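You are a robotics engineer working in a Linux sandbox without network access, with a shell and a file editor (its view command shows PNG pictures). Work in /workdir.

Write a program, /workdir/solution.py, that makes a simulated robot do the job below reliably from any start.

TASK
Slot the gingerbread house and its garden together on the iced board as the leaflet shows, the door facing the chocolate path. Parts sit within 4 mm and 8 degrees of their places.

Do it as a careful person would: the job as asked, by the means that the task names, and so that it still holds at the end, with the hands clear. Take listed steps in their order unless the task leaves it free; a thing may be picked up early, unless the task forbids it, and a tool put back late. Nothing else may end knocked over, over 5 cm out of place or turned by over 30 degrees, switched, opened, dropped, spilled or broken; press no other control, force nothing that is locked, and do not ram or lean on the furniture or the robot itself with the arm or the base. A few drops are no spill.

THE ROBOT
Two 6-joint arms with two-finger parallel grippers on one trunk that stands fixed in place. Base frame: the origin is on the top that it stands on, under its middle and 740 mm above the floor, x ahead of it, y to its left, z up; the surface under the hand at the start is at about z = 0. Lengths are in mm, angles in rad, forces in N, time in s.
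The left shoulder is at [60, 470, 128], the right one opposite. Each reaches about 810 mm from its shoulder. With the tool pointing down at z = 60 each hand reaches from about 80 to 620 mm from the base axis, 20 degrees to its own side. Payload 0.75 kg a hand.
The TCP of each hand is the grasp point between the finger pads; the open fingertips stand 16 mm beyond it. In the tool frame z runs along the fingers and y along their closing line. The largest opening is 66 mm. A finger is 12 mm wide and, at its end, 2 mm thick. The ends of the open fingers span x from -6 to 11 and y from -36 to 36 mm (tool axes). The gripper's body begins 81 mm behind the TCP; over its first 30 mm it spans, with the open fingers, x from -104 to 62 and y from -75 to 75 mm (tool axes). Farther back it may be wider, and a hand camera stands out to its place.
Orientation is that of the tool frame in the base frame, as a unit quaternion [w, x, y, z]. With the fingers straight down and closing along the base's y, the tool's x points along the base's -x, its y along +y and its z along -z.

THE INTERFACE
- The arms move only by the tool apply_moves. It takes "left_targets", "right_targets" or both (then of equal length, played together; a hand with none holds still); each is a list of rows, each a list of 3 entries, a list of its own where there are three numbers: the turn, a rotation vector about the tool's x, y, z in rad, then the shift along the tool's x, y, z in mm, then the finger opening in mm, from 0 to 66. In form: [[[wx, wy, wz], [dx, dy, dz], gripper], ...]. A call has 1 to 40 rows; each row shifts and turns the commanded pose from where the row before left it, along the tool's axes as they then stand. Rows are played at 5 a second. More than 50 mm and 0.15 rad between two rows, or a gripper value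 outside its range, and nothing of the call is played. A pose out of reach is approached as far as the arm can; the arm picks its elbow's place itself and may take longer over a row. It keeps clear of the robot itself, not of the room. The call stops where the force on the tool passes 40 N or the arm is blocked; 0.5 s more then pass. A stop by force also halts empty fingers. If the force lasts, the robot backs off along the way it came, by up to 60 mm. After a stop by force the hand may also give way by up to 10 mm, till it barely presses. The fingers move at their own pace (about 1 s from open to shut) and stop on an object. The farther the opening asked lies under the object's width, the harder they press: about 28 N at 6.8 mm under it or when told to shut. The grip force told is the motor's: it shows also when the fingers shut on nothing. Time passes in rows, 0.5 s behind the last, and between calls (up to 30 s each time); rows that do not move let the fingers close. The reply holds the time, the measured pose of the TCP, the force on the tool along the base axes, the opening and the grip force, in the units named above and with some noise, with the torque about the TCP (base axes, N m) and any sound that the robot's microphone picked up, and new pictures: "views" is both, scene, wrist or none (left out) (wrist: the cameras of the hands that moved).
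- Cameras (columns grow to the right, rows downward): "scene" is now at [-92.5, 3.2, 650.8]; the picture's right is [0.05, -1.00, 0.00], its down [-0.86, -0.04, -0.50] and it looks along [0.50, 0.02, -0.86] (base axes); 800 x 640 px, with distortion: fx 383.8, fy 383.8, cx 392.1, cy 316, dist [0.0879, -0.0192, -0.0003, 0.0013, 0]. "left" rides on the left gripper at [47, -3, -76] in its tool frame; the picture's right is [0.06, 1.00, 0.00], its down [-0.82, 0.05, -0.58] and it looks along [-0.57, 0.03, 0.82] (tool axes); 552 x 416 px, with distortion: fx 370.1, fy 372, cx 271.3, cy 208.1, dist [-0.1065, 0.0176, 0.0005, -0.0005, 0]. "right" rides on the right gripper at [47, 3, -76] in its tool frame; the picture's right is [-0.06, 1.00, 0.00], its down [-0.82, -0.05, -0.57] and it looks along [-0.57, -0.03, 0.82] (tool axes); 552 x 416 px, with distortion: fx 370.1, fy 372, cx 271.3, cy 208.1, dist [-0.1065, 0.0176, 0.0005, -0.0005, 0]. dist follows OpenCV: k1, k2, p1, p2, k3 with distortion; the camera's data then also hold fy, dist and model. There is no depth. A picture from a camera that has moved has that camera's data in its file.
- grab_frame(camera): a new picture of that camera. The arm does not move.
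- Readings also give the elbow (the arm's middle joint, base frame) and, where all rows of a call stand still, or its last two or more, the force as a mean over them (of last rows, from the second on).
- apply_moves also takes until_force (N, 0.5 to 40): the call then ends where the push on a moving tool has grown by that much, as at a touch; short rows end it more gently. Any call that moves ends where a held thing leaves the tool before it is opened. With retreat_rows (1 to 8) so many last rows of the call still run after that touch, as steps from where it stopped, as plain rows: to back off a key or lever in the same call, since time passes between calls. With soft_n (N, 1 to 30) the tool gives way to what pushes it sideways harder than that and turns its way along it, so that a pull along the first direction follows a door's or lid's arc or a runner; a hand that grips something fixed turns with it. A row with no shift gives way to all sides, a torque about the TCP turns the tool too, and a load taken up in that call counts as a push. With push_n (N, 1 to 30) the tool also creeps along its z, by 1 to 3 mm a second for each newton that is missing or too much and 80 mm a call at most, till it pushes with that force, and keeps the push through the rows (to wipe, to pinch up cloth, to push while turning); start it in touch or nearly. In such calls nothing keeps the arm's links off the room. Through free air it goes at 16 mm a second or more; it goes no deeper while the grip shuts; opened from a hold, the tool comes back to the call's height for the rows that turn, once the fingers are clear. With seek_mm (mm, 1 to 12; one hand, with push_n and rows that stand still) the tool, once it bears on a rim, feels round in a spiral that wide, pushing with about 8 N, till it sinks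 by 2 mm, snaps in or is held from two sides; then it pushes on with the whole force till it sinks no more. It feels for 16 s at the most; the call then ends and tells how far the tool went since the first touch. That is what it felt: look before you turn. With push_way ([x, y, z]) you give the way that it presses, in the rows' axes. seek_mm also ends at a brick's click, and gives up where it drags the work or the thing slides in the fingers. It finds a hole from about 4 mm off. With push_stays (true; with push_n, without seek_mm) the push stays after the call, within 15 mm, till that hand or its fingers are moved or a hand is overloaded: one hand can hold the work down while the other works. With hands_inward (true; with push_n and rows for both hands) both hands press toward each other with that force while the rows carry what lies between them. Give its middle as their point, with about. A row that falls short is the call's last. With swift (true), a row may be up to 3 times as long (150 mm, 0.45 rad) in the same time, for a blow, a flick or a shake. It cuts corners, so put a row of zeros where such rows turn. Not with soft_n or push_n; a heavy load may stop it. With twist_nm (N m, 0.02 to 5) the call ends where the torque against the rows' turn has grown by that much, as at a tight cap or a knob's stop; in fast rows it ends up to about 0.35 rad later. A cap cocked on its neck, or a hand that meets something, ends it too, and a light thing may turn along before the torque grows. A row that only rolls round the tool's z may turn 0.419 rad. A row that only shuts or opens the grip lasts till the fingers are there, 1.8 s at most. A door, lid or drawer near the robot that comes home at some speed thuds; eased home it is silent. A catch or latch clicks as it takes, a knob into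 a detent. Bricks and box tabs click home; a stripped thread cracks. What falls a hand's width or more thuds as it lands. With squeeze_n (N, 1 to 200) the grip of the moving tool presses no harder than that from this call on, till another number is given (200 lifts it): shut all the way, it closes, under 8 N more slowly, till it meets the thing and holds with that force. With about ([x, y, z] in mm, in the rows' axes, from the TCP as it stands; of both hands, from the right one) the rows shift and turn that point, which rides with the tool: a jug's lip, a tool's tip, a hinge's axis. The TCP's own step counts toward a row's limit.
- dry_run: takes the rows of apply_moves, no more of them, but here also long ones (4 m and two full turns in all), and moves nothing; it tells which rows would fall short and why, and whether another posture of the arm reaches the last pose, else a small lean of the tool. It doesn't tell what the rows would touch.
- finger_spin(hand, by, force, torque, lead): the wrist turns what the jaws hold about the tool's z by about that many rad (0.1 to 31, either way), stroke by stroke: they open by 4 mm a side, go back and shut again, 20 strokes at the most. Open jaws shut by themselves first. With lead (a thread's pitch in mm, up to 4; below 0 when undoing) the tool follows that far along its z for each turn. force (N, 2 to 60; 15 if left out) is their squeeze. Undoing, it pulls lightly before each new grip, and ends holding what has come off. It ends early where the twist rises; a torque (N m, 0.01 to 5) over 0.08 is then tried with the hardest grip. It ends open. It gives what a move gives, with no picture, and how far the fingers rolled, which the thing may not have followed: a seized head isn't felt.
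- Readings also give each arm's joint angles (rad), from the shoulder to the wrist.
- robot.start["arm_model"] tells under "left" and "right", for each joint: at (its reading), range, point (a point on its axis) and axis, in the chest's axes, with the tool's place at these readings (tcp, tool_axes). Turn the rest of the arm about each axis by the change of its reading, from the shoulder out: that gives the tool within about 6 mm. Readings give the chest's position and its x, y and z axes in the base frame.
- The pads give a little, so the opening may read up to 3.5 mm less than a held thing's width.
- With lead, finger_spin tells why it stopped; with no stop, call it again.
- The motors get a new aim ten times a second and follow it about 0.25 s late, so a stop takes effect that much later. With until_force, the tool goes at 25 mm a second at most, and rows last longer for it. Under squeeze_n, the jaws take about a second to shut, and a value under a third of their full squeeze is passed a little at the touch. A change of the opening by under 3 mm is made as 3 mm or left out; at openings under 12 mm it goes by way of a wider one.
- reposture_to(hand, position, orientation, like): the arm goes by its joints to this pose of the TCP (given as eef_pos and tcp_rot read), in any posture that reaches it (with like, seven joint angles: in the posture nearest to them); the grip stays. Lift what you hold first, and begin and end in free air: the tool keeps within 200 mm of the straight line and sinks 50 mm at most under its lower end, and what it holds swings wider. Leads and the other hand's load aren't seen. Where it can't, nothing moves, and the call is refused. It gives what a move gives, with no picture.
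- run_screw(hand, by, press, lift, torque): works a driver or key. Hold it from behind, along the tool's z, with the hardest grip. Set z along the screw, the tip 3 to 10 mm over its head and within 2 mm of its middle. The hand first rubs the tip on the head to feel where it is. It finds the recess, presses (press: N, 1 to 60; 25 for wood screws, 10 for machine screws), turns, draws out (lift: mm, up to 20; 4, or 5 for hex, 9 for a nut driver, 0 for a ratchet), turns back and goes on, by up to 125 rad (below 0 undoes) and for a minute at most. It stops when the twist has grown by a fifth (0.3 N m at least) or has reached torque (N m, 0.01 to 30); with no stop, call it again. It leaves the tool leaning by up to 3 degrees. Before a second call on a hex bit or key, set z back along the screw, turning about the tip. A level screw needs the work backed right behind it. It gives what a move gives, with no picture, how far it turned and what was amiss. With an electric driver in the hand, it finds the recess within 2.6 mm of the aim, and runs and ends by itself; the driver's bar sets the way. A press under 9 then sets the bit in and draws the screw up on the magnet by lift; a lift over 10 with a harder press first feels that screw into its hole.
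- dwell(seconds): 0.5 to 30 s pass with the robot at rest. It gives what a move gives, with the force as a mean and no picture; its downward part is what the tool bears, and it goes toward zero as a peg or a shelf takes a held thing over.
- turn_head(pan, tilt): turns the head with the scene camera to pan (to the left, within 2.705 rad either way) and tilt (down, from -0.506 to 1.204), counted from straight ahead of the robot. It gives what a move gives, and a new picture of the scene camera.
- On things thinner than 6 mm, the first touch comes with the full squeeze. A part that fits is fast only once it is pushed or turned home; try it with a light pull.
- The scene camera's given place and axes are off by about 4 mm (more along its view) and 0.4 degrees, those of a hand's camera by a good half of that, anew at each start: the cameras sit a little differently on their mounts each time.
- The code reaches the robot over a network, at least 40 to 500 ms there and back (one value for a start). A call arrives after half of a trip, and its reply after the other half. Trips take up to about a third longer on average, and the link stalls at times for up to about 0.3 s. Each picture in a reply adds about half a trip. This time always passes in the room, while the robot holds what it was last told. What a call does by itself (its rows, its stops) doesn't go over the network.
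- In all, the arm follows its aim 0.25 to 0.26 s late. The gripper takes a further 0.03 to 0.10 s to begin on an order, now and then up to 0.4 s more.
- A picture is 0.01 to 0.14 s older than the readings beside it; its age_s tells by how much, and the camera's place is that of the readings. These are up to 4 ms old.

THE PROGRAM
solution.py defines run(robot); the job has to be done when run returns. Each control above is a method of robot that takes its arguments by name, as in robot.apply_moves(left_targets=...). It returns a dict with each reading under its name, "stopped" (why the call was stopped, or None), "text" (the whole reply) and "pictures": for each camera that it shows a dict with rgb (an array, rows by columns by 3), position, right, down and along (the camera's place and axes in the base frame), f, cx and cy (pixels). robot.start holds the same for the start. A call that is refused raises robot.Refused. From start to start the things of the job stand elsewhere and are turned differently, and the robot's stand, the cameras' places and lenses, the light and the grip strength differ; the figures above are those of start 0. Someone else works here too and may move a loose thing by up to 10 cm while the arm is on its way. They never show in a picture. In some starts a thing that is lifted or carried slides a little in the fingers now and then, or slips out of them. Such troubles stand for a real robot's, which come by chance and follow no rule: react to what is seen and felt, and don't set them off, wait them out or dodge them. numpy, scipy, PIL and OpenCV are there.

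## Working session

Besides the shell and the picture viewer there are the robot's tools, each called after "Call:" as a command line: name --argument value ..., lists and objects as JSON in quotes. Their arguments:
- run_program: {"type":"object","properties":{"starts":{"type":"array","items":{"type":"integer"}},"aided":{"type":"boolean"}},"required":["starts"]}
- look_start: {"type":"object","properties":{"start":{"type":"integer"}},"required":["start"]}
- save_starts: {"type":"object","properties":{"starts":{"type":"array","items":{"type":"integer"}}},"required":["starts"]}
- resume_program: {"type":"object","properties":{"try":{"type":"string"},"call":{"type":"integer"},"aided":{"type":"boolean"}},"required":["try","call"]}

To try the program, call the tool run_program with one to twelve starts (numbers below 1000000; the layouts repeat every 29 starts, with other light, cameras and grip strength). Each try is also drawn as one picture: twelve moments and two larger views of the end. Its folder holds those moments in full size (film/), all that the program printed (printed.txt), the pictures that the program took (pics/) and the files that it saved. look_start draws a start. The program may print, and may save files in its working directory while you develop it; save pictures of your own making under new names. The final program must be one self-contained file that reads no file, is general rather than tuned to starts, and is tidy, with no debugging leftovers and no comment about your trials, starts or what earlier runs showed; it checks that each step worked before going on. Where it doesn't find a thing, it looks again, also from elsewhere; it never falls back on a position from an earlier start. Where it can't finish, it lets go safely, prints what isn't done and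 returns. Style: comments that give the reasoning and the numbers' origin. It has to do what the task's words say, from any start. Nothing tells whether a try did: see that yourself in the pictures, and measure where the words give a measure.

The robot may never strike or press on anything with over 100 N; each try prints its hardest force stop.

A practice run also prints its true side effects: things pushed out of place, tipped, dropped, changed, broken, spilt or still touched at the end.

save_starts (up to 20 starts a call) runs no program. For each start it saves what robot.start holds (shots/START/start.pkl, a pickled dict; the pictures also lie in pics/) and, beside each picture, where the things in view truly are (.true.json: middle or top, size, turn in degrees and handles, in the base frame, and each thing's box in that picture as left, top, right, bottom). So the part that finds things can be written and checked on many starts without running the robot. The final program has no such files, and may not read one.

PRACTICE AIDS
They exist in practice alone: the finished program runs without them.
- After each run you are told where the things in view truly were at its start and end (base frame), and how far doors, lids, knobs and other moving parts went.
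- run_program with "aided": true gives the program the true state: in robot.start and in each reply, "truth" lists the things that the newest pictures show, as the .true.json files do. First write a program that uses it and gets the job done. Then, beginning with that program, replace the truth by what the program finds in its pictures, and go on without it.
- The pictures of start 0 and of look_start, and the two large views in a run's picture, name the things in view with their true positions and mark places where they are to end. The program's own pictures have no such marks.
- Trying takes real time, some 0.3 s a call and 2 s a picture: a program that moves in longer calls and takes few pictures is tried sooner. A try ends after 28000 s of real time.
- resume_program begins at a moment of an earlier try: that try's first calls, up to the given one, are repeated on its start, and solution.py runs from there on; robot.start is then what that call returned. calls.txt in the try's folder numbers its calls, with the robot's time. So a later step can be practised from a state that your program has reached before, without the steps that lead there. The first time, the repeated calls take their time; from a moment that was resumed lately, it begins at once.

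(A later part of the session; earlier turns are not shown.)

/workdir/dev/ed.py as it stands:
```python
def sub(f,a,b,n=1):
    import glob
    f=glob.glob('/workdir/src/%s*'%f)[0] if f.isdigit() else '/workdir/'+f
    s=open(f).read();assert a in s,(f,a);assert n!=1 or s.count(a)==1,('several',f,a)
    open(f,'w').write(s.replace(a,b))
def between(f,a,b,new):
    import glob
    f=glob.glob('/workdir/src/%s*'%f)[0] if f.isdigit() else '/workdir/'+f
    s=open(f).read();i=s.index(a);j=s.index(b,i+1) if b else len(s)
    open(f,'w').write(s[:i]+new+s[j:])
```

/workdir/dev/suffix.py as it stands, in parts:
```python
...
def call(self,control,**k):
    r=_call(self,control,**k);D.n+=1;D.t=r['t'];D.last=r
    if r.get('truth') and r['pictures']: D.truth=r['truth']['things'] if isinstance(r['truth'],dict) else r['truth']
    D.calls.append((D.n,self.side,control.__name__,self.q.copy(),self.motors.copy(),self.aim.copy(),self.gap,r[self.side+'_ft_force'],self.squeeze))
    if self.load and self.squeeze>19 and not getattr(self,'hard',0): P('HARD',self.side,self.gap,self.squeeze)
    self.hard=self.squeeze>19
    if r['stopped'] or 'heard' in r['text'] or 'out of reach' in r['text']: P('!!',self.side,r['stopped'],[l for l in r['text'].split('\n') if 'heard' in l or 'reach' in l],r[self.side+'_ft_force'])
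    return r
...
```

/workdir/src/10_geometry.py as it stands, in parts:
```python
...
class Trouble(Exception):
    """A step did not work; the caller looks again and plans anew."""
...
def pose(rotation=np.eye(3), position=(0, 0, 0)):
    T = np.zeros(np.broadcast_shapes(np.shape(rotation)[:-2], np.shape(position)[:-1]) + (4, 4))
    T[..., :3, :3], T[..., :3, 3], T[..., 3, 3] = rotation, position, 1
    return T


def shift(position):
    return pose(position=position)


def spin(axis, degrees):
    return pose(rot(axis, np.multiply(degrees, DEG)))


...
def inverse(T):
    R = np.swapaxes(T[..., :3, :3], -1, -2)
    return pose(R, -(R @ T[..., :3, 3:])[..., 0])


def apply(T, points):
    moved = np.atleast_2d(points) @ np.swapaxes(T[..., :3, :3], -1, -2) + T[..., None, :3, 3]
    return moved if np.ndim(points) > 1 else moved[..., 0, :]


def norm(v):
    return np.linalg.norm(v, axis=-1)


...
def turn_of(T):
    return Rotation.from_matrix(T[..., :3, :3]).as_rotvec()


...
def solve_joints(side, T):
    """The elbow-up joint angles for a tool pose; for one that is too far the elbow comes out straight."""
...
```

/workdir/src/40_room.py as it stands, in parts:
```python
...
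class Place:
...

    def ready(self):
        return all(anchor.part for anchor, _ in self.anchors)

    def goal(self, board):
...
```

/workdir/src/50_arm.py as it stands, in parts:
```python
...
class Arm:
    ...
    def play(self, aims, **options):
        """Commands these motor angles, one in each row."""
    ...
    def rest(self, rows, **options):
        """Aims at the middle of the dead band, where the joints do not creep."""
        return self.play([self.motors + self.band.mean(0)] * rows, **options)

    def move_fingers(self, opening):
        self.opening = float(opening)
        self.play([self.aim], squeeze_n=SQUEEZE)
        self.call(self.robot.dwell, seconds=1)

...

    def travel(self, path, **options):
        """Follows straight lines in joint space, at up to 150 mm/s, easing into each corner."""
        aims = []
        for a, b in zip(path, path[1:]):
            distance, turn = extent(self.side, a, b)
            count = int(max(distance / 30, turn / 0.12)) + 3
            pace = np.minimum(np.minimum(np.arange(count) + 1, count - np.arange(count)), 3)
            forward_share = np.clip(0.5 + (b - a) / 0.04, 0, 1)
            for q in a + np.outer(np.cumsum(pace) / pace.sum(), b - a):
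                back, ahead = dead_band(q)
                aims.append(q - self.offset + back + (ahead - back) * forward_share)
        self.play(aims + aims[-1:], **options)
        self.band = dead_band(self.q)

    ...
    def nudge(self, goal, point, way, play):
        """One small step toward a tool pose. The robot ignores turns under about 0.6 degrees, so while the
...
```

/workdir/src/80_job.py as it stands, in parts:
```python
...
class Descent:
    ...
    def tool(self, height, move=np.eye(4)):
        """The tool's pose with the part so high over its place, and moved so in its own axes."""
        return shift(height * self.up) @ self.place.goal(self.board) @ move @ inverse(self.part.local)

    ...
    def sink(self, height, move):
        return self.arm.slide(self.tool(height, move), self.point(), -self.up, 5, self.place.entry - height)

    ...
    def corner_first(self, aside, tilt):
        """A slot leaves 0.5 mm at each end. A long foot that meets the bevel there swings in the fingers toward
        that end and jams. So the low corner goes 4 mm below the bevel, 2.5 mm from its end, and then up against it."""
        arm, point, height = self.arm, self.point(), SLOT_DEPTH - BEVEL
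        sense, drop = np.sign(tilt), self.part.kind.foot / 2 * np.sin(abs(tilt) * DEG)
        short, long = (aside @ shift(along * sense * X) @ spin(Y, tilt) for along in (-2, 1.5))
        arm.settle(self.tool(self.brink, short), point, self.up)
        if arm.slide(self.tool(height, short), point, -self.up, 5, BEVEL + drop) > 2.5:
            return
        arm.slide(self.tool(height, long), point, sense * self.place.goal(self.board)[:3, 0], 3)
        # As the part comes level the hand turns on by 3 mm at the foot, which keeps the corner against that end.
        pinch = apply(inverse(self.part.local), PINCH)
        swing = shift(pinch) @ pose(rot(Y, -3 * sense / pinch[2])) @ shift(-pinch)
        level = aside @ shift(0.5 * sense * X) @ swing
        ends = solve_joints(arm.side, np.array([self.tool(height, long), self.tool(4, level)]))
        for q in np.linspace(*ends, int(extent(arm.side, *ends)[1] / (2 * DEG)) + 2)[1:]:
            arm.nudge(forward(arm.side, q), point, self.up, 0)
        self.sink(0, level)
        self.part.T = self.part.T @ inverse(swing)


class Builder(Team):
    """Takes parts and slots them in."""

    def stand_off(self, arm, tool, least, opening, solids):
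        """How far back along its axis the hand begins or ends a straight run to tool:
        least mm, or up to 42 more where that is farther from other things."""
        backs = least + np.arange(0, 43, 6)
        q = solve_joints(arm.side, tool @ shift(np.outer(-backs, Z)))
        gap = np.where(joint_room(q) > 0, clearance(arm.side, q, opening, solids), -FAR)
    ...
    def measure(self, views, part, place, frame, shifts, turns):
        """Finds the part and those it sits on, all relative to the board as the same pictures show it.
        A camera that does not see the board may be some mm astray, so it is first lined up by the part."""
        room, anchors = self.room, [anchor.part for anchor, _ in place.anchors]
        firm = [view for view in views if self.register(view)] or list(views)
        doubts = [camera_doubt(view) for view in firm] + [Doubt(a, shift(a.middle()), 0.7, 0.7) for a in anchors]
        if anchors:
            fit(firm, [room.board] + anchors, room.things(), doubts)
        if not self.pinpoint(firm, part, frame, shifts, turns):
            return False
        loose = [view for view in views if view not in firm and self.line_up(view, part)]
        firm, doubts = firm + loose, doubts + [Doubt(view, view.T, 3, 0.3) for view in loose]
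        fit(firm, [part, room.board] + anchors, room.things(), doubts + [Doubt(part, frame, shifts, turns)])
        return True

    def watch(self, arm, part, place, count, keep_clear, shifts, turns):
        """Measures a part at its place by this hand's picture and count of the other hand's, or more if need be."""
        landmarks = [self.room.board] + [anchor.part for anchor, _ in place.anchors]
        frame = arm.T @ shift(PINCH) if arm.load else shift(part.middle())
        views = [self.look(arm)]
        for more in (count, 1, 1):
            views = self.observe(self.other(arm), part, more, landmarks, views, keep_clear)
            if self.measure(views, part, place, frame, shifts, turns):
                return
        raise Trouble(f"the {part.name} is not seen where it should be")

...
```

```bash
cd /workdir && cat src/30_vision.py
```

```text
# --------------------------------------------------------------------------- seeing

class Thing:
    """A shape at a pose. It rides along with its parent: the board, a stand or a hand."""

    def __init__(self, name, shape, T=np.eye(4), parent=None):
        self.name, self.shape, self.parent = name, shape, parent
        self.T = T

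    @property
    def T(self):
        return self.local if self.parent is None else self.parent.T @ self.local

    @T.setter
    def T(self, T):
        self.local = T if self.parent is None else inverse(self.parent.T) @ T

    def ride(self, parent):
        T, self.parent = self.T, parent
        self.T = T

    def carriers(self):
        return [self] + (self.parent.carriers() if isinstance(self.parent, Thing) else [])

    def solids(self, T=None):
        T = self.T if T is None else T
        return [(solid, T @ frame) for solid, frame in self.shape.solids]

    def middle(self):
        return apply(self.T, self.shape.middle())


def solids_of(things):
    return [solid for thing in things for solid in thing.solids()]


def hidden(points, eye, solids, margin):
    result = np.zeros(len(points), bool)
    if not len(points):
        return result
    # All sight lines lie in a tube round the middle one; solids outside it are skipped.
    middle = points.mean(0)
    tube, way, length = norm(points - middle).max() + margin, unit(middle - eye), norm(middle - eye)
    for solid, T in solids:
        centre = T[:3, :3] @ solid.middle + T[:3, 3] - eye
        aside = centre - way * min(max(centre @ way, 0), length)
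        if aside @ aside < (tube + solid.radius) ** 2:
            result |= solid.hides((points - T[:3, 3]) @ T[:3, :3], (eye - T[:3, 3]) @ T[:3, :3], margin)
    return result


def camera_pose(picture):
    return pose(axes_from(picture["along"], picture["right"]), picture["position"])


class Camera:
    """A pinhole camera at the pose T, and the robot's solids as they then stand."""

    def __init__(self, picture, T, robot_solids):
        self.T, self.size = T, np.array(picture["rgb"].shape[1::-1])
        self.focal, self.centre = np.array([picture["f"], picture["fy"]]), np.array([picture["cx"], picture["cy"]])
        self.robot = [(solid, inverse(T) @ frame) for solid, frame in robot_solids]

    def pixels(self, points):
        """Of points in the camera's own axes."""
        return points[..., :2] / np.maximum(points[..., 2:], 1) * self.focal + self.centre

    def sees(self, points, solids, border=6):
        local = apply(inverse(self.T), points)
        uv = self.pixels(local)
        seen = (local[:, 2] > 30) & (uv > border).all(1) & (uv < self.size - border).all(1)
        seen[seen] = ~hidden(local[seen], np.zeros(3), self.robot, 1.5)
        seen[seen] = ~hidden(points[seen], self.T[:3, 3], solids, 0.5)
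        return seen

    def visible_marks(self, thing, others):
        """Those of the thing's marks that should show, in its own axes."""
        marks, eye = thing.shape.marks, apply(inverse(thing.T), self.T[:3, 3])
        rays = unit(eye - marks["point"])
        keep = ((marks["face"] * rays).sum(1) >= marks["least"]) & ((marks["back"] * rays).sum(1) <= 0)
        keep &= np.abs((marks["along"] * rays).sum(1)) < 0.95
        # Start each sight line clear of the surface that the mark lies on.
        starts = marks["point"] + rays * (2 + 2 * marks["radius"][:, None])
        keep[keep] = ~hidden(starts[keep], eye, thing.shape.solids, -0.6)
        solids = solids_of(other for other in others if other is not thing)
        keep[keep] = self.sees(apply(thing.T, starts[keep]), solids)
        # Biscuit in front of biscuit has no outline.
        brown = keep & (marks["colour"] == BROWN)
        beside = marks["point"][brown] + 1.5 * unit(np.cross(marks["along"], rays)[brown])
        biscuit = [(solid, T) for solid, T in solids + thing.solids() if solid.colour == BROWN]
        keep[brown] = ~hidden(apply(thing.T, beside + 150 * unit(beside - eye)), self.T[:3, 3], biscuit, 0)
        return marks[keep]

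    def edges(self, marks, T):
        """For marks on a thing at T: their pixels, a stride outward across each edge, and strides per mm of shift.
        A stride is a pixel, or more from close by, since the shapes are true to about 0.3 mm only."""
        local = inverse(self.T) @ T
        points = apply(local, marks["point"])
        uv, scale = self.pixels(points), self.focal / points[:, 2:]
        way = unit(self.pixels(points + 0.1 * marks["along"] @ local[:3, :3].T) - uv)
        normal, stride = way[:, ::-1] * (-1, 1), np.hypot(1, 0.3 * scale[:, :1])
        gain = normal * scale / stride
        gain = np.column_stack([gain, -(gain * points[:, :2]).sum(1) / points[:, 2]])
        return uv + normal * marks["radius"][:, None] * scale, normal * stride, gain @ self.T[:3, :3].T


class View(Camera):
    """A picture, freed of its distortion."""

    def __init__(self, picture, T, robot_solids):
        super().__init__(picture, T, robot_solids)
        K = np.array([[self.focal[0], 0, self.centre[0]], [0, self.focal[1], self.centre[1]], [0, 0, 1]])
        maps = cv2.initUndistortRectifyMap(K, np.array(picture["dist"], float), None, K, tuple(self.size), cv2.CV_32FC1)
        self.rgb = cv2.remap(picture["rgb"], *maps, cv2.INTER_CUBIC, borderMode=cv2.BORDER_REPLICATE)
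        r, g, b = cv2.split(cv2.GaussianBlur(self.rgb.astype(np.float32), (0, 0), 0.6))
        top, low = np.maximum(np.maximum(r, g), b) + 12, np.minimum(np.minimum(r, g), b) + 12
        # For each colour, a linear mix that falls at its edge, which places that edge without bias,
        # and a cue that does not depend on exposure and falls by about 1 there, which vouches for it.
        strength, light = 1 - low / top, np.log(b + 12)
        redness = cv2.morphologyEx((r + b - 2 * g) / top, cv2.MORPH_CLOSE,      # a white swirl on red counts as red
                                   cv2.getStructuringElement(cv2.MORPH_ELLIPSE, (7, 7)))
        self.mixes = cv2.merge([0.3 * r - b, b, 0.5 * r - g, g - r, b])
        self.cues = cv2.merge([np.clip(strength, 0.3, 0.7) / 0.3, light / 0.5, np.clip(redness, 0.2, 0.6) / 0.25,
                               np.clip((g - r) / top, -0.15, 0.2) / 0.25, light / 0.3])
        # Where each colour may be claimed: a stick only where the picture is pale and not dark.
        self.claim = np.ones_like(self.cues)
        self.claim[..., EITHER] = np.clip((0.3 - strength) / 0.1, 0, 1) * (top > 75)

    def discounting(self, things):
        """This view for seeking something else: the colours of these things are spoken for."""
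        other = copy.copy(self)
        other.claim = self.claim.copy()
        for thing, (colour, taken) in itertools.product(things, ((BROWN, [BROWN, WHITE]), (RED, [RED, BROWN]))):
            points = apply(inverse(self.T) @ thing.T, thing.shape.marks["point"][thing.shape.marks["colour"] == colour])
            if len(points) and points[:, 2].min() > 30:
                hull, mask = cv2.convexHull(np.int32(self.pixels(points))), np.zeros(self.size[::-1], np.uint8)
                cv2.fillConvexPoly(mask, hull, 1)
                cv2.polylines(mask, [hull], True, 1, int(6 * self.focal[0] / points[:, 2].mean()) + 1)
                for channel in taken:
                    other.claim[mask > 0, channel] = 0
        return other

    def patches(self, colours):
        """Where the picture is plainly one of these (brown or red) and not spoken for."""
        return np.uint8(np.any([self.cues[..., c] * self.claim[..., c] > {BROWN: 1.8, RED: 1.25}[c] for c in colours], 0))

    def near_patch(self, points, colour, distance):
        local = apply(inverse(self.T), points)
        u, v = np.clip(self.pixels(local), 0, self.size - 1).astype(int).T
        gaps = cv2.distanceTransform(1 - self.patches([colour]), cv2.DIST_L2, 3)
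        return gaps[v, u] * np.abs(local[:, 2]) / self.focal[0] < distance

    def match(self, marks, uv, stride, span):
        """Each mark's best edge within span strides: how far off it is, and how clear (0 to 1)."""
        run = np.arange(-span - 2, span + 3)
        spots = (uv[:, None] + run[:, None] * stride[:, None]).astype(np.float32)
        rows = np.arange(len(uv))
        mix, cue = (cv2.remap(image, spots, None, cv2.INTER_LINEAR, borderMode=cv2.BORDER_REPLICATE)
                    [rows, :, marks["colour"]] for image in (self.mixes, self.cues))
        either = marks["colour"] == EITHER
        fall = mix[:, :-2] - mix[:, 2:]
        clear = np.maximum(cue[:, :-4], cue[:, 1:-3]) - np.minimum(cue[:, 3:-1], cue[:, 4:])
        fall[either], clear[either] = np.abs(fall[either]), np.abs(cue[either, :-4] - cue[either, 4:])
        before, here, after, clear = fall[:, :-2], fall[:, 1:-1], fall[:, 2:], np.clip(clear, 0, 1)
        clear = clear * ((here >= before) & (here > after) & (here > 5) & (clear > 0.25))
        best = (clear * np.exp(-(run[2:-2] / (span + 1)) ** 2)).argmax(1)
        before, here, after = before[rows, best], here[rows, best], after[rows, best]
        return run[2:-2][best] + 0.5 * (before - after) / np.minimum(before - 2 * here + after, -1e-6), clear[rows, best]

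    def support(self, thing, others):
        """The share of the thing's visible marks that lie on a fitting edge, and how many are visible."""
        marks = self.visible_marks(thing, others)
        if not len(marks):
            return 0.0, 0
        offset, clear = self.match(marks, *self.edges(marks, thing.T)[:2], 2)
        return float(np.mean(np.minimum(2 * clear, 1) * np.exp(-(offset / 1.5) ** 2))), len(marks)

    def contrast(self, marks, poses, reach):
        """For each pose, how well the colours reach mm to either side of the marks' edges agree with them."""
        local = (inverse(self.T) @ poses).astype(np.float32)
        R, eye = local[:, :3, :3], inverse(local)[:, :3, 3].astype(np.float32)
        point, along, face, back = (marks[field].T.astype(np.float32) for field in ("point", "along", "face", "back"))
        shows = ((eye @ face - (face * point).sum(0) >= marks["least"] * norm(eye)[:, None])
                 & (eye @ back <= (back * point).sum(0)))
        shows &= (marks["radius"] == 0) | (2.6 * marks["radius"] > reach)      # fine piping only misleads a coarse search
        x, y, z = np.moveaxis(R @ point + local[:, :3, 3:], 1, 0)
        dx, dy, dz = np.moveaxis(R @ along, 1, 0)
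        scale = np.float32(self.focal[0]) / np.maximum(z, 30)
        nx, ny = y * dz - z * dy, z * dx - x * dz
        length = np.hypot(nx, ny) + np.float32(1e-6)
        nx, ny = nx / length, ny / length
        radius = marks["radius"].astype(np.float32)
        cells = []
        for aside in (np.where(radius > 0, 0, -reach).astype(np.float32), radius + reach):
            u = np.clip((x + aside * nx) * scale + np.float32(self.centre[0] + 0.5), 0, self.size[0] - 1)
            v = np.clip((y + aside * ny) * scale + np.float32(self.centre[1] + 0.5), 0, self.size[1] - 1)
            cells.append((v.astype(int) * self.size[0] + u.astype(int)) * 5 + marks["colour"])
        fall = self.cues.take(cells[0]) - self.cues.take(cells[1])
        fall = np.clip(np.where(marks["colour"] == EITHER, np.abs(fall), fall), -0.3, 1) * self.claim.take(cells[0])
        return (fall * shows).sum(1) / (shows.sum(1) + 3)


class Doubt:
    """How far a thing or a camera may be from where it is thought to be: standard deviations of
    shifts (mm) along and turns (degrees) about the axes of frame."""

    def __init__(self, subject, frame, shifts, turns):
        # Rounding errors in the frame would treble with each fit.
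        self.subject, self.frame = subject, pose(rot(turn_of(frame)), frame[:3, 3])
        self.sigma = np.r_[np.broadcast_to(shifts, 3), np.broadcast_to(turns, 3) * DEG]

    def slopes(self, camera, thing, points, gain):
        """Strides by which these marks move for each of the six steps."""
        sense = -1 if self.subject is camera else self.subject in thing.carriers()
        R = self.frame[:3, :3]
        return sense * np.hstack([gain @ R, np.cross(points - self.frame[:3, 3], gain) @ R])


def fit(views, things, others, doubts, begun=0.0):
    """Moves the doubted things and cameras till the things' marks lie on the pictures' edges:
    Gauss-Newton with a narrowing search, in which edges that are far off count for little.
    begun are the steps already made. It tells the sum of all steps' squares, in standard deviations."""
    sigma = np.concatenate([doubt.sigma for doubt in doubts])
    total = np.zeros(len(sigma)) + begun
    for stage, span in enumerate((6, 4, 3, 2, 2)):
        if stage % 3 == 0:
            seen = [(view, thing, view.visible_marks(thing, others)) for view in views for thing in things]
        slopes, offsets, clears = [np.zeros((0, len(sigma)))], [[]], [[]]
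        for view, thing, marks in seen:
            if len(marks):
                uv, stride, gain = view.edges(marks, thing.T)
                offset, clear = view.match(marks, uv, stride, span)
                points = apply(thing.T, marks["point"])
                slopes.append(np.hstack([doubt.slopes(view, thing, points, gain) for doubt in doubts]))
                offsets.append(offset * (clear > 0))
                clears.append(clear)
        J, offset, clear = np.vstack(slopes), np.concatenate(offsets), np.concatenate(clears)
        step = np.zeros(len(sigma))
        for _ in range(6):
            weight = clear / (1 + ((offset - J @ step) / (0.45 * span)) ** 2) ** 2 / (0.5 * span) ** 2
            step = np.linalg.solve(J.T * weight @ J + np.diag(sigma ** -2), J.T @ (weight * offset) - total / sigma ** 2)
        total += step
        for doubt, part in zip(doubts, step.reshape(-1, 6)):
            doubt.subject.T = doubt.frame @ twist(part) @ inverse(doubt.frame) @ doubt.subject.T
    return ((total / sigma) ** 2).sum()


def ranked(views, marks, poses, reach, count, penalty=0.0):
    """The indices of the poses that suit the pictures best; marks holds one set for each view."""
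    chunks = np.array_split(poses, 1 + len(poses) * max(map(len, marks)) // 200000)
    scores = np.mean([np.concatenate([view.contrast(own, chunk, np.float32(reach)) for chunk in chunks])
                      for view, own in zip(views, marks)], 0)
    return np.argsort(penalty - scores)[:count]


def unlike(poses, shape, distance, count):
    """The indices of the first poses that differ from all earlier ones by more than distance."""
    points = apply(poses, shape.skin[::1 + len(shape.skin) // 12])
    left, chosen = np.arange(len(poses)), []
    while len(left) and len(chosen) < count:
        chosen.append(left[0])
        left = left[norm(points[left] - points[left[0]]).mean(1) > distance]
    return chosen


def joint_support(views, thing, others):
    shares, counts = np.transpose([view.support(thing, others) for view in views])
    return shares @ counts / (counts.sum() + 5)


def locate(views, thing, others, doubt):
    """Finds the thing within the doubt about it and tells its support. Repeating patterns would trap
    a plain fit, so a narrowing swarm of random poses goes first, and the best few are fitted."""
    start, frame, random = thing.T, doubt.frame, np.random.default_rng(1)
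    marks = [random.permutation(view.visible_marks(thing, others))[:160] for view in views]
    if sum(map(len, marks)) < 8:
        return 0.0
    steps, reach = np.zeros((1, 6)), min(max(doubt.sigma[:3].max(), 1.5), 3.0)
    for scale, share in ((1.3, 1), (0.5, 0.8), (0.25, 0.5)):
        steps = np.vstack([steps, random.choice(steps, 1500) + scale * doubt.sigma * random.normal(size=(1500, 6))])
        poses = frame @ twist(steps) @ inverse(frame) @ start
        order = ranked(views, marks, poses, max(share * reach, 1.0), 200, 0.004 * ((steps / doubt.sigma) ** 2).sum(1))
        steps = steps[order[unlike(poses[order], thing.shape, scale * reach, 20)]]
    results = []
    for step in np.vstack([steps[:3], np.zeros(6)]):
        thing.T = frame @ twist(step) @ inverse(frame) @ start
        strain = fit(views, [thing], others, [doubt], step)
        results.append((joint_support(views, thing, others), strain, thing.T))
    support, _, thing.T = max(results, key=lambda result: result[0] - 0.003 * result[1])
    return support


def overlap(shape, poses, things):
    """How deep the shape, at each of these poses, would stick in the things or in the table."""
    points = apply(poses, shape.skin[::1 + len(shape.skin) // 60])
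    depth = -points[..., 2].min(-1)
    for solid, T in solids_of(things):
        depth = np.maximum(depth, -solid.distance(apply(inverse(T), points)).min(-1))
    return depth


def hunt(views, thing, others, poses, shifts, turns, give, tries=8):
    """Finds the thing near one of very many poses, which more and more marks thin out. It may not stick
    deeper than give in what else is known. It tells how well both edges and colours suit it, from 0 to 1."""
    marks = np.random.default_rng(0).permutation(thing.shape.marks)
    for used, count in ((80, 5000), (500, 1000)):
        poses = poses[ranked(views, [marks[:used]] * len(views), poses, 3, count)] if len(poses) else poses
    poses = poses[overlap(thing.shape, poses, others) < give]
    results = [(0.0, thing.T)]
    for thing.T in poses[unlike(poses, thing.shape, 8, tries)]:
        support = locate(views, thing, others, Doubt(thing, shift(thing.middle()), shifts, turns))
        colours = np.mean([view.contrast(view.visible_marks(thing, others), thing.T[None], np.float32(2))
                           for view in views])
        results.append((np.sqrt(support * max(colours, 0)), thing.T))
    score, thing.T = max(results, key=lambda result: result[0])
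    return score


def camera_doubt(camera):
    """What is left after calibration: the arm's play and sag."""
    return Doubt(camera, camera.T, 1.0, 0.3)


def information(camera, subject, landmarks, others):
    """What a picture would tell of the subject's pose, when the landmarks have to fix the camera's own."""
    doubts = [Doubt(subject, shift(subject.middle()), 1, 1), camera_doubt(camera)]
    H = np.diag(np.r_[np.zeros(6), doubts[1].sigma ** -2])
    for thing in [subject] + landmarks:
        marks = camera.visible_marks(thing, others)
        if len(marks):
            points, gain = apply(thing.T, marks["point"]), camera.edges(marks, thing.T)[2]
            J = np.hstack([doubt.slopes(camera, thing, points, gain) for doubt in doubts])
            H += J.T @ J / 3.0 ** 2         # neighbouring marks err alike, so each counts as 3 strides
    return H[:6, :6] - H[:6, 6:] @ np.linalg.solve(H[6:, 6:], H[6:, :6])
```

```bash
cd /workdir && cat > tmp/e.py <<'EOF'
from ed import *
between('50','    def move_fingers(self, opening):','    def travel(','''    def move_fingers(self, opening, squeeze=SQUEEZE):
        self.opening = float(opening)
        self.play([self.aim], squeeze_n=squeeze)
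        self.call(self.robot.dwell, seconds=1)

    def set_opening(self, opening):
        if abs(opening - self.opening) > 0.1:
            self.rest(1)
            self.move_fingers(opening)

    def grasp(self, width):
        """Under 12 mm the fingers close in steps of some 3 mm till they press hard enough, and on biscuit one step
        too many doubles the force. So they first stop about 1.5 mm short of the part, with the limit on the squeeze
        lifted, since they hunt under it. That succeeds about every other time. From there the last step gives
        11 to 16 N, so far over the squeeze that no further one follows."""
        wide = min(self.opening, width + 8)
        self.rest(1)
        for attempt in range(16 * (width < 12)):
            if attempt:
                self.move_fingers(wide)
            self.move_fingers(width + 3.5)
            if self.squeeze > 5:
                raise Trouble("there is something thicker between the fingers")
            self.move_fingers(width + 1.3, 200)
            if 1.15 < self.gap - width < 1.85:
                break
            if attempt == 15:
                raise Trouble("the fingers do not stop where they are told")
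        self.move_fingers(0)

''')
between('80','        pinch = apply(inverse(self.part.local), PINCH)\n        swing','class Builder','''        pinch = apply(inverse(self.part.local), PINCH)

        def swing(share):
            return shift(pinch) @ pose(rot(Y, -3 * share * sense / pinch[2])) @ shift(-pinch)

        def levelled(share):
            return aside @ shift((1.5 - share) * sense * X) @ spin(Y, (1 - share) * tilt) @ swing(share)

        ends = np.array([self.tool(height, long), self.tool(4, levelled(1))])
        turns = norm(turn_of(inverse(ends[0]) @ ends[1])), np.ptp(solve_joints(arm.side, ends), axis=0).max()
        for share in np.linspace(0, 1, int(max(turns[0] / 2, turns[1] / 3) / DEG) + 2)[1:]:     # 2 degrees, or 3 in a joint
            arm.nudge(self.tool(height + share * (4 - height), levelled(share)), point, self.up, 0)
        self.sink(0, levelled(1))
        self.part.T = self.part.T @ inverse(swing(1))


''')
sub('80','room, anchors = self.room, [anchor.part for anchor, _ in place.anchors]','room, anchors = self.room, place.bearers()')
sub('80','landmarks = [self.room.board] + [anchor.part for anchor, _ in place.anchors]','landmarks = [self.room.board] + place.bearers()')
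sub('40','''    def ready(self):
        return all(anchor.part for anchor, _ in self.anchors)
''','''    def bearers(self):
        return [anchor.part for anchor, _ in self.anchors if anchor.part]

    def ready(self):
        return len(self.bearers()) == len(self.anchors)
''')
EOF
./py tmp/e.py; cat src/60_plan.py
```

```text
# --------------------------------------------------------------------------- keeping clear

FAR = 40.0      # gaps wider than this are all alike


def post(x, y, radius, height):
    return Solid((x - radius, -height, y - radius), (x + radius, 0, y + radius), [circle(x, y, radius)]), FLAT


# The table, the trunk, and the room's wall, which stands about 130 mm to the left of the left shoulder.
FURNITURE = [(Solid((-900, -900, -300), (900, 900, 0)), np.eye(4)), post(-30, 0, 60, 700),
             (Solid((-900, 585, 0), (900, 900, 900)), np.eye(4))]
SHOULDER_ZONES = [post(x, y, 115, 450) for x, y, _ in SHOULDER.values()]       # the robot refuses a hand in there


def gaps(points, radii, solids):
    """For each set of balls, the narrowest gap to any of the solids."""
    result = np.full(len(points), FAR)
    low, high = points.min(1) - np.max(radii), points.max(1) + np.max(radii)
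    for solid, T in solids:
        centre, half = T[:3, :3] @ solid.middle + T[:3, 3], np.abs(T[:3, :3]) @ solid.half
        near = norm(np.maximum(np.maximum(low - centre, centre - high) - half, 0)) < np.maximum(result, 1e-9)
        if near.any():
            local = (points[near] - T[:3, 3]) @ T[:3, :3]
            result[near] = np.minimum(result[near], (solid.distance(local) - radii).min(1))
    return result


def clearance(side, q, opening, solids, cargo=None):
    """For each set of joint angles, how near the arm comes to anything; cargo are points in the tool's axes."""
    *frames, tool = links(side, q)
    limbs = np.concatenate([apply(frame, balls) for frame, balls in zip(frames, LINK_BALLS)], 1)
    result = gaps(limbs, LINK_RADIUS, solids + FURNITURE)
    hand = hand_at(tool, opening)
    solids, split = solids + FURNITURE + SHOULDER_ZONES, 2 * len(FINGER_BALLS)
    groups = [(hand[:, :split], HAND_BALLS[:split, 3]), (hand[:, split:], HAND_BALLS[split:, 3])]
    for points, radii in groups + ([] if cargo is None else [(apply(tool, cargo), 1.0)]):
        result = np.minimum(result, gaps(points, radii, solids))
    return result


def plan_path(side, start, goal, gap_at, margin, random):
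    """A path of straight lines in joint space that keeps margin; near its ends only what they keep themselves.
    It is the shortest way through a cloud of poses, whose lines are checked only when they are wanted."""
    ends = np.array([start, goal])
    end_gaps = gap_at(ends)

    def clear(q):
        away = norm((q[:, None] - ends) * LEVER)
        return gap_at(q) >= np.minimum(margin, (end_gaps - 1 + margin / 100 * away).min(1))

    def line_clear(a, b):
        distance, turn = extent(side, a, b)
        q = np.linspace(a, b, int((distance + 130 * turn) / 12) + 3)[1:-1]
        return clear(q[len(q) // 8::4]).all() and clear(q).all()

    if line_clear(start, goal):
        return [start, goal]
    nodes, checked = ends, {(0, 1): False}
    tools, between = forward(side, ends)[:, None], forward(side, np.linspace(start, goal, 6)[1:-1])[:, None]
    steps = np.outer([30, 70, 130, 200], Z)
    fresh = np.concatenate([shift(steps) @ tools, tools @ shift(-steps), shift(steps) @ between]).reshape(-1, 4, 4)
    fresh = solve_joints(side, fresh)
    for spread in (0.25, 0.45, 0.7):
        fresh = np.vstack([fresh, start + random.random((30, 1)) * (goal - start) + random.normal(0, spread, (30, 6))])
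        fresh = np.clip(fresh, JOINT_LOW + 0.2, JOINT_HIGH - 0.05)
        nodes, fresh = np.vstack([nodes, fresh[clear(fresh)]]), fresh[:0]
        lengths = norm((nodes[:, None] - nodes) * LEVER) + 40
        for _ in range(60):
            for (i, j), good in checked.items():
                if not good:
                    lengths[i, j] = lengths[j, i] = 0
            came_from = dijkstra(lengths, indices=1, return_predecessors=True)[1]
            if came_from[0] < 0:
                break
            chain = [0]
            while chain[-1] != 1:
                chain.append(came_from[chain[-1]])
            for line in map(tuple, np.sort(np.column_stack([chain[:-1], chain[1:]]))):
                if line not in checked:
                    checked[line] = line_clear(*nodes[list(line)])
                if not checked[line]:
                    break
            else:
                return list(nodes[chain])
    return None


def viewpoints(arm, target, solids, distances, lowest):
    """Joint angles from which the arm's camera faces target, from all round and at least lowest degrees up.
    The target lies 22 degrees off the tool's axis, in the part of the picture that the fingers leave free."""
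    azimuth, elevation, distance = grid(np.arange(0, 360, 24), np.arange(lowest, 80, 16), distances).T
    rays = -(rot(Z, azimuth * DEG) @ rot(Y, -elevation * DEG))[:, :, 0]
    eyes = pose(axes_from(rays, Z), target - rays * distance[:, None])
    q = solve_joints(arm.side, eyes[:, None] @ spin(Z, np.arange(0, 360, 45)) @ spin(Y, 22) @ shift(-arm.camera[:3, 3]))
    effort = np.where(joint_room(q) > 0.05, norm((q - arm.q) * LEVER), np.inf)
    chosen = []
    for _ in range(3):      # the handiest roll that is clear
        rows = np.flatnonzero(np.isfinite(effort).any(1))
        best = effort[rows].argmin(1)
        good = clearance(arm.side, q[rows, best], 66, solids) >= min(arm.margin + 6, FAR)
        chosen += list(q[rows, best][good])
        effort[rows, best], effort[rows[good]] = np.inf, np.inf
    return np.reshape(chosen, (-1, 6))


# --------------------------------------------------------------------------- choosing grips
# A grip is the tool's pose in the part's axes, the width pinched, how far back
# along the tool the open fingers are clear of the part, and a cost.

GRIP = np.dtype([("T", float, (4, 4)), ("width", float), ("back", float), ("cost", float)])
SPARE = 7.0         # the fingers need to open at least so much beyond the part
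TILTS = np.r_[np.arange(0, 360, 15), -22.5, -11, -6, 6, 11, 22.5] - 90


def way_out(shape, grips):
    """Sets how far each grip has to back off, and tells which fit the part, both shut and on that way."""
    radii = np.where(HAND_SLIDE.any(1), 0, HAND_BALLS[:, 3] + 4)
    free = gaps(hand_at(grips["T"], grips["width"]), radii, shape.solids) > -1
    going, points = free.copy(), hand_at(grips["T"], grips["width"] + SPARE)
    for back in range(0, 121, 6):
        if going.any():
            gap = gaps(points[going] - back * grips["T"][going, None, :3, 2], radii, shape.solids)
            grips["back"][going], free[going] = back, gap > 1.5
            going[going] = (gap > 1.5) & (gap < 11)
    return free & ~going


@functools.cache
def all_grips(kind):
    """All round each pinch, most finely from above, and either way round."""
    grips = []
    for point, line, width, cost in kind.pinches:
        frames = pose(axes_from(line, Z if abs(line[2]) < 0.5 else X), point) @ spin(X, 90)
        frames = (frames @ spin(Y, TILTS))[:, None] @ spin(Z, [0, 180])
        for T in frames.reshape(-1, 4, 4) @ shift(-PINCH):
            grips.append((T, width, 0, cost))
            # For a part that lies on the table, the fingertips may pass its middle by under 3 mm only.
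            down = unit(np.cross(line, Z)) * np.sign(np.cross(line, Z) @ T[:3, 2])
            if kind.can_lie and width != 8 and down @ T[:3, 2] > 0.5:
                beyond = ((apply(T, FINGER_TIP) - point) @ down).max()
                grips.append((shift((2.7 - beyond) * down) @ T, width, 0, cost + 0.5))
    grips = np.array(grips, GRIP)
    grips = grips[way_out(kind.shape, grips)]
    grips["cost"] += grips["back"] / 100
    return grips


def reach_cost(side, kind, P, grips, slack=0.0):
    """The joint angles for holding a part at P by the grips, and a cost: for joints near their
    limits and for the twist that the part's weight puts on the pinch. Out of reach it is infinite."""
    tool = P @ grips["T"]
    q = solve_joints(side, tool)
    room = joint_room(q) + slack
    arm = apply(P, kind.shape.middle()) - apply(tool, PINCH)
    twisting = np.abs((np.cross(arm, Z) * tool[..., :3, 1]).sum(-1)) * kind.heft / 20
    return q, np.where(room > 0, 0.12 / (np.abs(room) + 0.05) + twisting, np.inf)


def dock_cost(side, kind, P, lift, grips, solids, slack=0.0):
    """The cost of each grip for taking up or setting down a part at P: the open hand
    must be able to come and go along its own axis, and the shut one along lift."""
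    q, cost = reach_cost(side, kind, P, grips, slack)
    tool, gap = shift(3 * kind.lies(P) * Z) @ P @ grips["T"], np.full(len(grips), FAR)     # fingertips may touch the ground
    for back, up in ((0, 0), (1, 0), (0, 1), (0.5, 0), (0, 0.5)):
        good = np.flatnonzero(np.isfinite(cost))
        if not len(good):
            break
        there = solve_joints(side, shift(up * lift) @ tool[good] @ shift(np.outer(-back * grips["back"][good], Z)))
        width = grips["width"][good]
        gap[good] = np.minimum(gap[good], clearance(side, there, width + (0 if up else SPARE), solids))
        fine = (joint_room(there) > -slack) & (np.abs(there - q[good]).max(1) < 0.9) & (gap[good] > 1 - 15 * slack)
        cost[good[~fine]] = np.inf
    return cost + 6 / (np.clip(gap, 0, 20) + 1)


# --------------------------------------------------------------------------- choosing routes
# Biscuit does not bear the squeeze of two hands at once. So where no single grip takes a part
# to its place, it stops over in a free slot of the board or on the table and is taken anew.

HOVER = 18.0        # how far over its first touch a part is held to be looked at
STOPOVER = 3.0      # what that costs: as much as a very tight grip
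Route = collections.namedtuple("Route", "cost side grip target")        # the whole cost, and the first leg
NO_ROUTE = Route(np.inf, None, None, None)


def lift_of(part):
    """The straight move that frees a part from where it rests."""
    return 28 * Z if part.place is None else (part.place.depth + HOVER) * part.T[:3, 2]


def place_costs(side, kind, goal, place, grips, solids, slack=0.0):
    """For each way round that the part can sit, the cost of each grip there."""
    return np.array([dock_cost(side, kind, goal @ turn, (place.depth + HOVER) * place.up(goal), grips, solids, slack)
                     for turn in kind.turns])


def flat_stops(room, part, firsts, lasts):
    """A few places on open table, or for a roof panel also on the board, that
    are in reach of the first grips, of the last ones, or of both."""
    kind, middle, board = part.kind, part.shape.middle(), room.board.solids()
    solids = solids_of(room.things(part, room.board)) + FURNITURE[1:] + SHOULDER_ZONES
    spots = grid(np.arange(100, 560, 25), np.arange(-360, 361, 30), [0])
    if part.name == "roof panel":
        spots[(np.abs(apply(inverse(room.board.T), spots)[:, :2]) < (125, 95)).all(1), 2] = BOARD_TOP
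    spots = spots[gaps(spots[:, None] + 20 * Z, 0, solids) > 25]
    frames = (shift(spots)[:, None] @ spin(Z, np.arange(0, 360, 30))).reshape(-1, 4, 4)
    rests = (np.array(kind.stable)[:, None] @ kind.turns @ shift(-middle)).reshape(-1, 4, 4)
    rests[:, 2, 3] -= apply(rests, part.shape.skin)[..., 2].min(1)

    def hope(rest, poses, side, grips):
        grips = grips[gaps(hand_at(rest @ grips["T"], grips["width"]), HAND_BALLS[:, 3], FURNITURE[:1]) > -1]
        grips = grips[np.argsort(grips["cost"])[:8]]
        return (reach_cost(side, kind, poses[:, None], grips)[1] + grips["cost"]).min(1, initial=99)

    poses, hopes = [], []
    for rest in rests:
        points = apply(frames @ rest, part.shape.skin[::1 + len(part.shape.skin) // 40])
        free = np.minimum(gaps(points, 0, solids), gaps(points, 0, board) + frames[:, 2, 3] * FAR)
        poses.append(frames[free > 10] @ rest)
        hopes.append([np.min([hope(rest, poses[-1], *option) for option in end.items()], 0) + 30 / free[free > 10]
                      for end in (firsts, lasts)])
    poses, (first, last), chosen = np.concatenate(poses), np.hstack(hopes), set()
    for cost, count in ((first + last, 6), (first, 3), (last, 3)):
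        order = np.argsort(cost)[:min(300, (cost < 99).sum())]
        chosen.update(order[unlike(poses[order], part.shape, 45, count)])
    return [Place(part.name, inverse(room.board.T) @ poses[k], 4, middle, flat=True) for k in chosen]


def find_route(room, part, place, aside=False):
    """The cheapest Route to the place; with aside, the cheapest that first lays the part on the table.
    A grip that has the part already is judged more leniently, so that a little play does not overturn the plan."""
    kind, solids, holder = part.kind, solids_of(room.things(part)), part.holder()
    grips = all_grips(kind)

    def docking(target, more=()):
        goal = target.goal(room.board)
        return np.array([place_costs(side, kind, goal, target, grips, solids + solids_of(more)).min(0) for side in SHOULDER])

    def first_leg(target, dock, onward):
        if holder:
            cost = place_costs(holder.side, kind, target.goal(room.board), target, holder.held_by(), solids, 0.06).min()
            return Route(cost + onward, holder.side, holder.grip, target)
        arm, index = np.unravel_index((leaving + dock).argmin(), dock.shape)
        return Route((leaving + dock).min() + onward, list(SHOULDER)[arm], grips[index], target)

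    def feasible(costs):
        options = {side: grips.copy() for side in SHOULDER}
        for side, cost in zip(SHOULDER, costs):
            options[side]["cost"] = cost
        return {side: option[np.isfinite(option["cost"])] for side, option in options.items()}

    arriving = docking(place, room.forerunners(place) if aside else ())
    if holder:
        firsts = {holder.side: holder.held_by()}
    else:
        leaving = np.array([dock_cost(side, kind, part.T, lift_of(part), grips, solids) for side in SHOULDER]) + grips["cost"]
        firsts = feasible(leaving)
    routes, stops, docks = [NO_ROUTE] + [first_leg(place, arriving, 0)] * (not aside), [], []
    # Stopovers are sought only while the best route costs more than any through them would.
    for flat, enough in ((False, 99 if holder else 6), (True, 99 if holder else 7 + 3 * (part.name not in LOOSE))):
        if min(route.cost for route in routes) < enough or not any(map(len, firsts.values())):
            break
        stops += flat_stops(room, part, firsts, feasible(arriving + grips["cost"])) if flat else room.free_slots(part)
        docks += [docking(stop) for stop in stops[len(docks):]]
        if stops:
            # A biscuit that stands on its edge may topple, so that costs twice.
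            fees = np.array([STOPOVER * (1 + (stop.flat and part.name not in LOOSE)) for stop in stops])
            legs = (np.array(docks)[:, None] + docks + grips["cost"]).min((2, 3))
            onward = fees + (docks + arriving + grips["cost"]).min((1, 2))
            for _ in range(2):
                onward = np.minimum(onward, fees + (legs + onward).min(1))
            routes += [first_leg(stop, dock, min(cost, 50) if aside else cost)
                       for stop, dock, cost in zip(stops, docks, onward) if stop.flat or not aside]
    return min(routes, key=lambda route: route.cost)


# --------------------------------------------------------------------------- making room
# A part that lies hemmed in is freed by a level stroke of the shut fingertips.

Stroke = collections.namedtuple("Stroke", "merit side tool move")       # tool is the pose in which it begins
NO_STROKE = Stroke(-np.inf, None, None, None)


def best_stroke(room, tips, move, *pushed):
    """The roomiest way of making this move from one of these places of the fingertips, the best of which come first.
    The fingers taper, so they find their way into a gap that is a millimetre too tight."""
    index, roll, azimuth, lean = grid(range(len(tips)), np.arange(0, 360, 90), np.arange(0, 360, 45), [0, 12, 24]).T
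    along = pose(axes_from(Z, move), tips[index.astype(int)])
    tools = along @ spin(Z, azimuth) @ spin(Y, 180 - lean) @ spin(Z, azimuth + roll) @ shift(-FINGER_TIP.mean(0))
    course = shift(np.linspace(0, move, int(norm(move) / 25) + 2))[:, None] @ tools
    course = np.concatenate([course[:1] @ shift(-60 * Z), course, course[-1:] @ shift(-60 * Z)])
    strokes = [NO_STROKE]
    for side in SHOULDER:
        q = solve_joints(side, course)
        good = np.flatnonzero((joint_room(q) > 0.08).all(0) & (np.ptp(q, axis=0) < 1.2).all(1))
        if len(good):
            gap = np.min([clearance(side, q[step, good], 0, solids_of(room.things(*pushed * (step > 1))))
                          for step in range(len(q))], 0)
            merit = np.where(gap > -1, 4 * np.minimum(gap, 4) - lean[good] / 6 - index[good], -np.inf)
            strokes.append(Stroke(merit.max(), side, tools[good[merit.argmax()]], move))
    return max(strokes, key=lambda stroke: stroke.merit)


def find_shove(room, part):
    """The Stroke that pushes the tray 20 to 35 mm away from a part beside it. That is done
    only once along each of its sides, so it stays within the 50 mm that the task allows."""
    tray, box = room.tray, room.tray.shape.solids[0][0]
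    beside = (apply(inverse(tray.T), part.middle()) - box.middle)[:2]
    axis = np.argmax(np.abs(beside) - box.half[:2])
    way, along = -np.sign(beside[axis]) * tray.T[:3, axis], tray.T[:3, 1 - axis]
    if not -10 < abs(beside[axis]) - box.half[axis] < 40 or any(abs(way @ done) > 0.7 for done in room.shoves):
        return NO_STROKE
    # The tips go 7 mm below the tray's top, 8 mm from its edge; the nearer its middle, the less it turns.
    edge = apply(tray.T, box.middle) - (box.half[axis] + 8) * way + 2 * Z
    return best_stroke(room, edge + np.outer(sorted(range(-75, 76, 15), key=abs), along), 40 * way, tray, *room.riders(tray))


def find_sweep(room, part):
    """The Stroke that sweeps a lying part into the open, with the tips 4 mm over its ground. What trails
    30 mm behind its middle needs room as well, and every 12 mm of the way cost as much as one of room."""
    skin, spot = apply(part.T, part.shape.skin), apply(part.T, part.kind.spot)
    spot[2] = room.relief(part)(spot) + 4
    walls = solids_of(thing for thing in room.things(part) if apply(thing.T, thing.shape.skin)[:, 2].max() > spot[2])
    ways, lengths = rot(Z, np.arange(0, 360, 3) * DEG) @ X, np.arange(0, 221, 10)
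    free = gaps((spot + ways[:, None] * lengths[:, None]).reshape(-1, 1, 3), 0, walls + FURNITURE[1:] + SHOULDER_ZONES)
    free = free.reshape(len(ways), -1)
    passable = np.logical_and.accumulate(free > np.minimum(free[0, 0] - 1.5 + lengths / 4, 14), 1)
    merit = np.where(passable & (lengths >= 30), free + np.roll(free, 3, 1) - lengths / 12, -np.inf)
    strokes = [NO_STROKE]
    for row in np.arange(0, 120, 10) + merit.max(1).reshape(-1, 10).argmax(1):      # the best of every 30 degrees
        if np.isfinite(merit[row].max()):
            way, aside = ways[row], np.cross(Z, ways[row])
            behind = 14 - ((skin - spot) @ way)[np.abs((skin - spot) @ aside) < 14].min()
            tips = spot - behind * way + np.outer([0, -3, 3], aside)
            stroke = best_stroke(room, tips, (behind - 15 + lengths[merit[row].argmax()]) * way, part)
            strokes.append(stroke._replace(merit=stroke.merit + merit[row].max()))
    return max(strokes, key=lambda stroke: stroke.merit)
```

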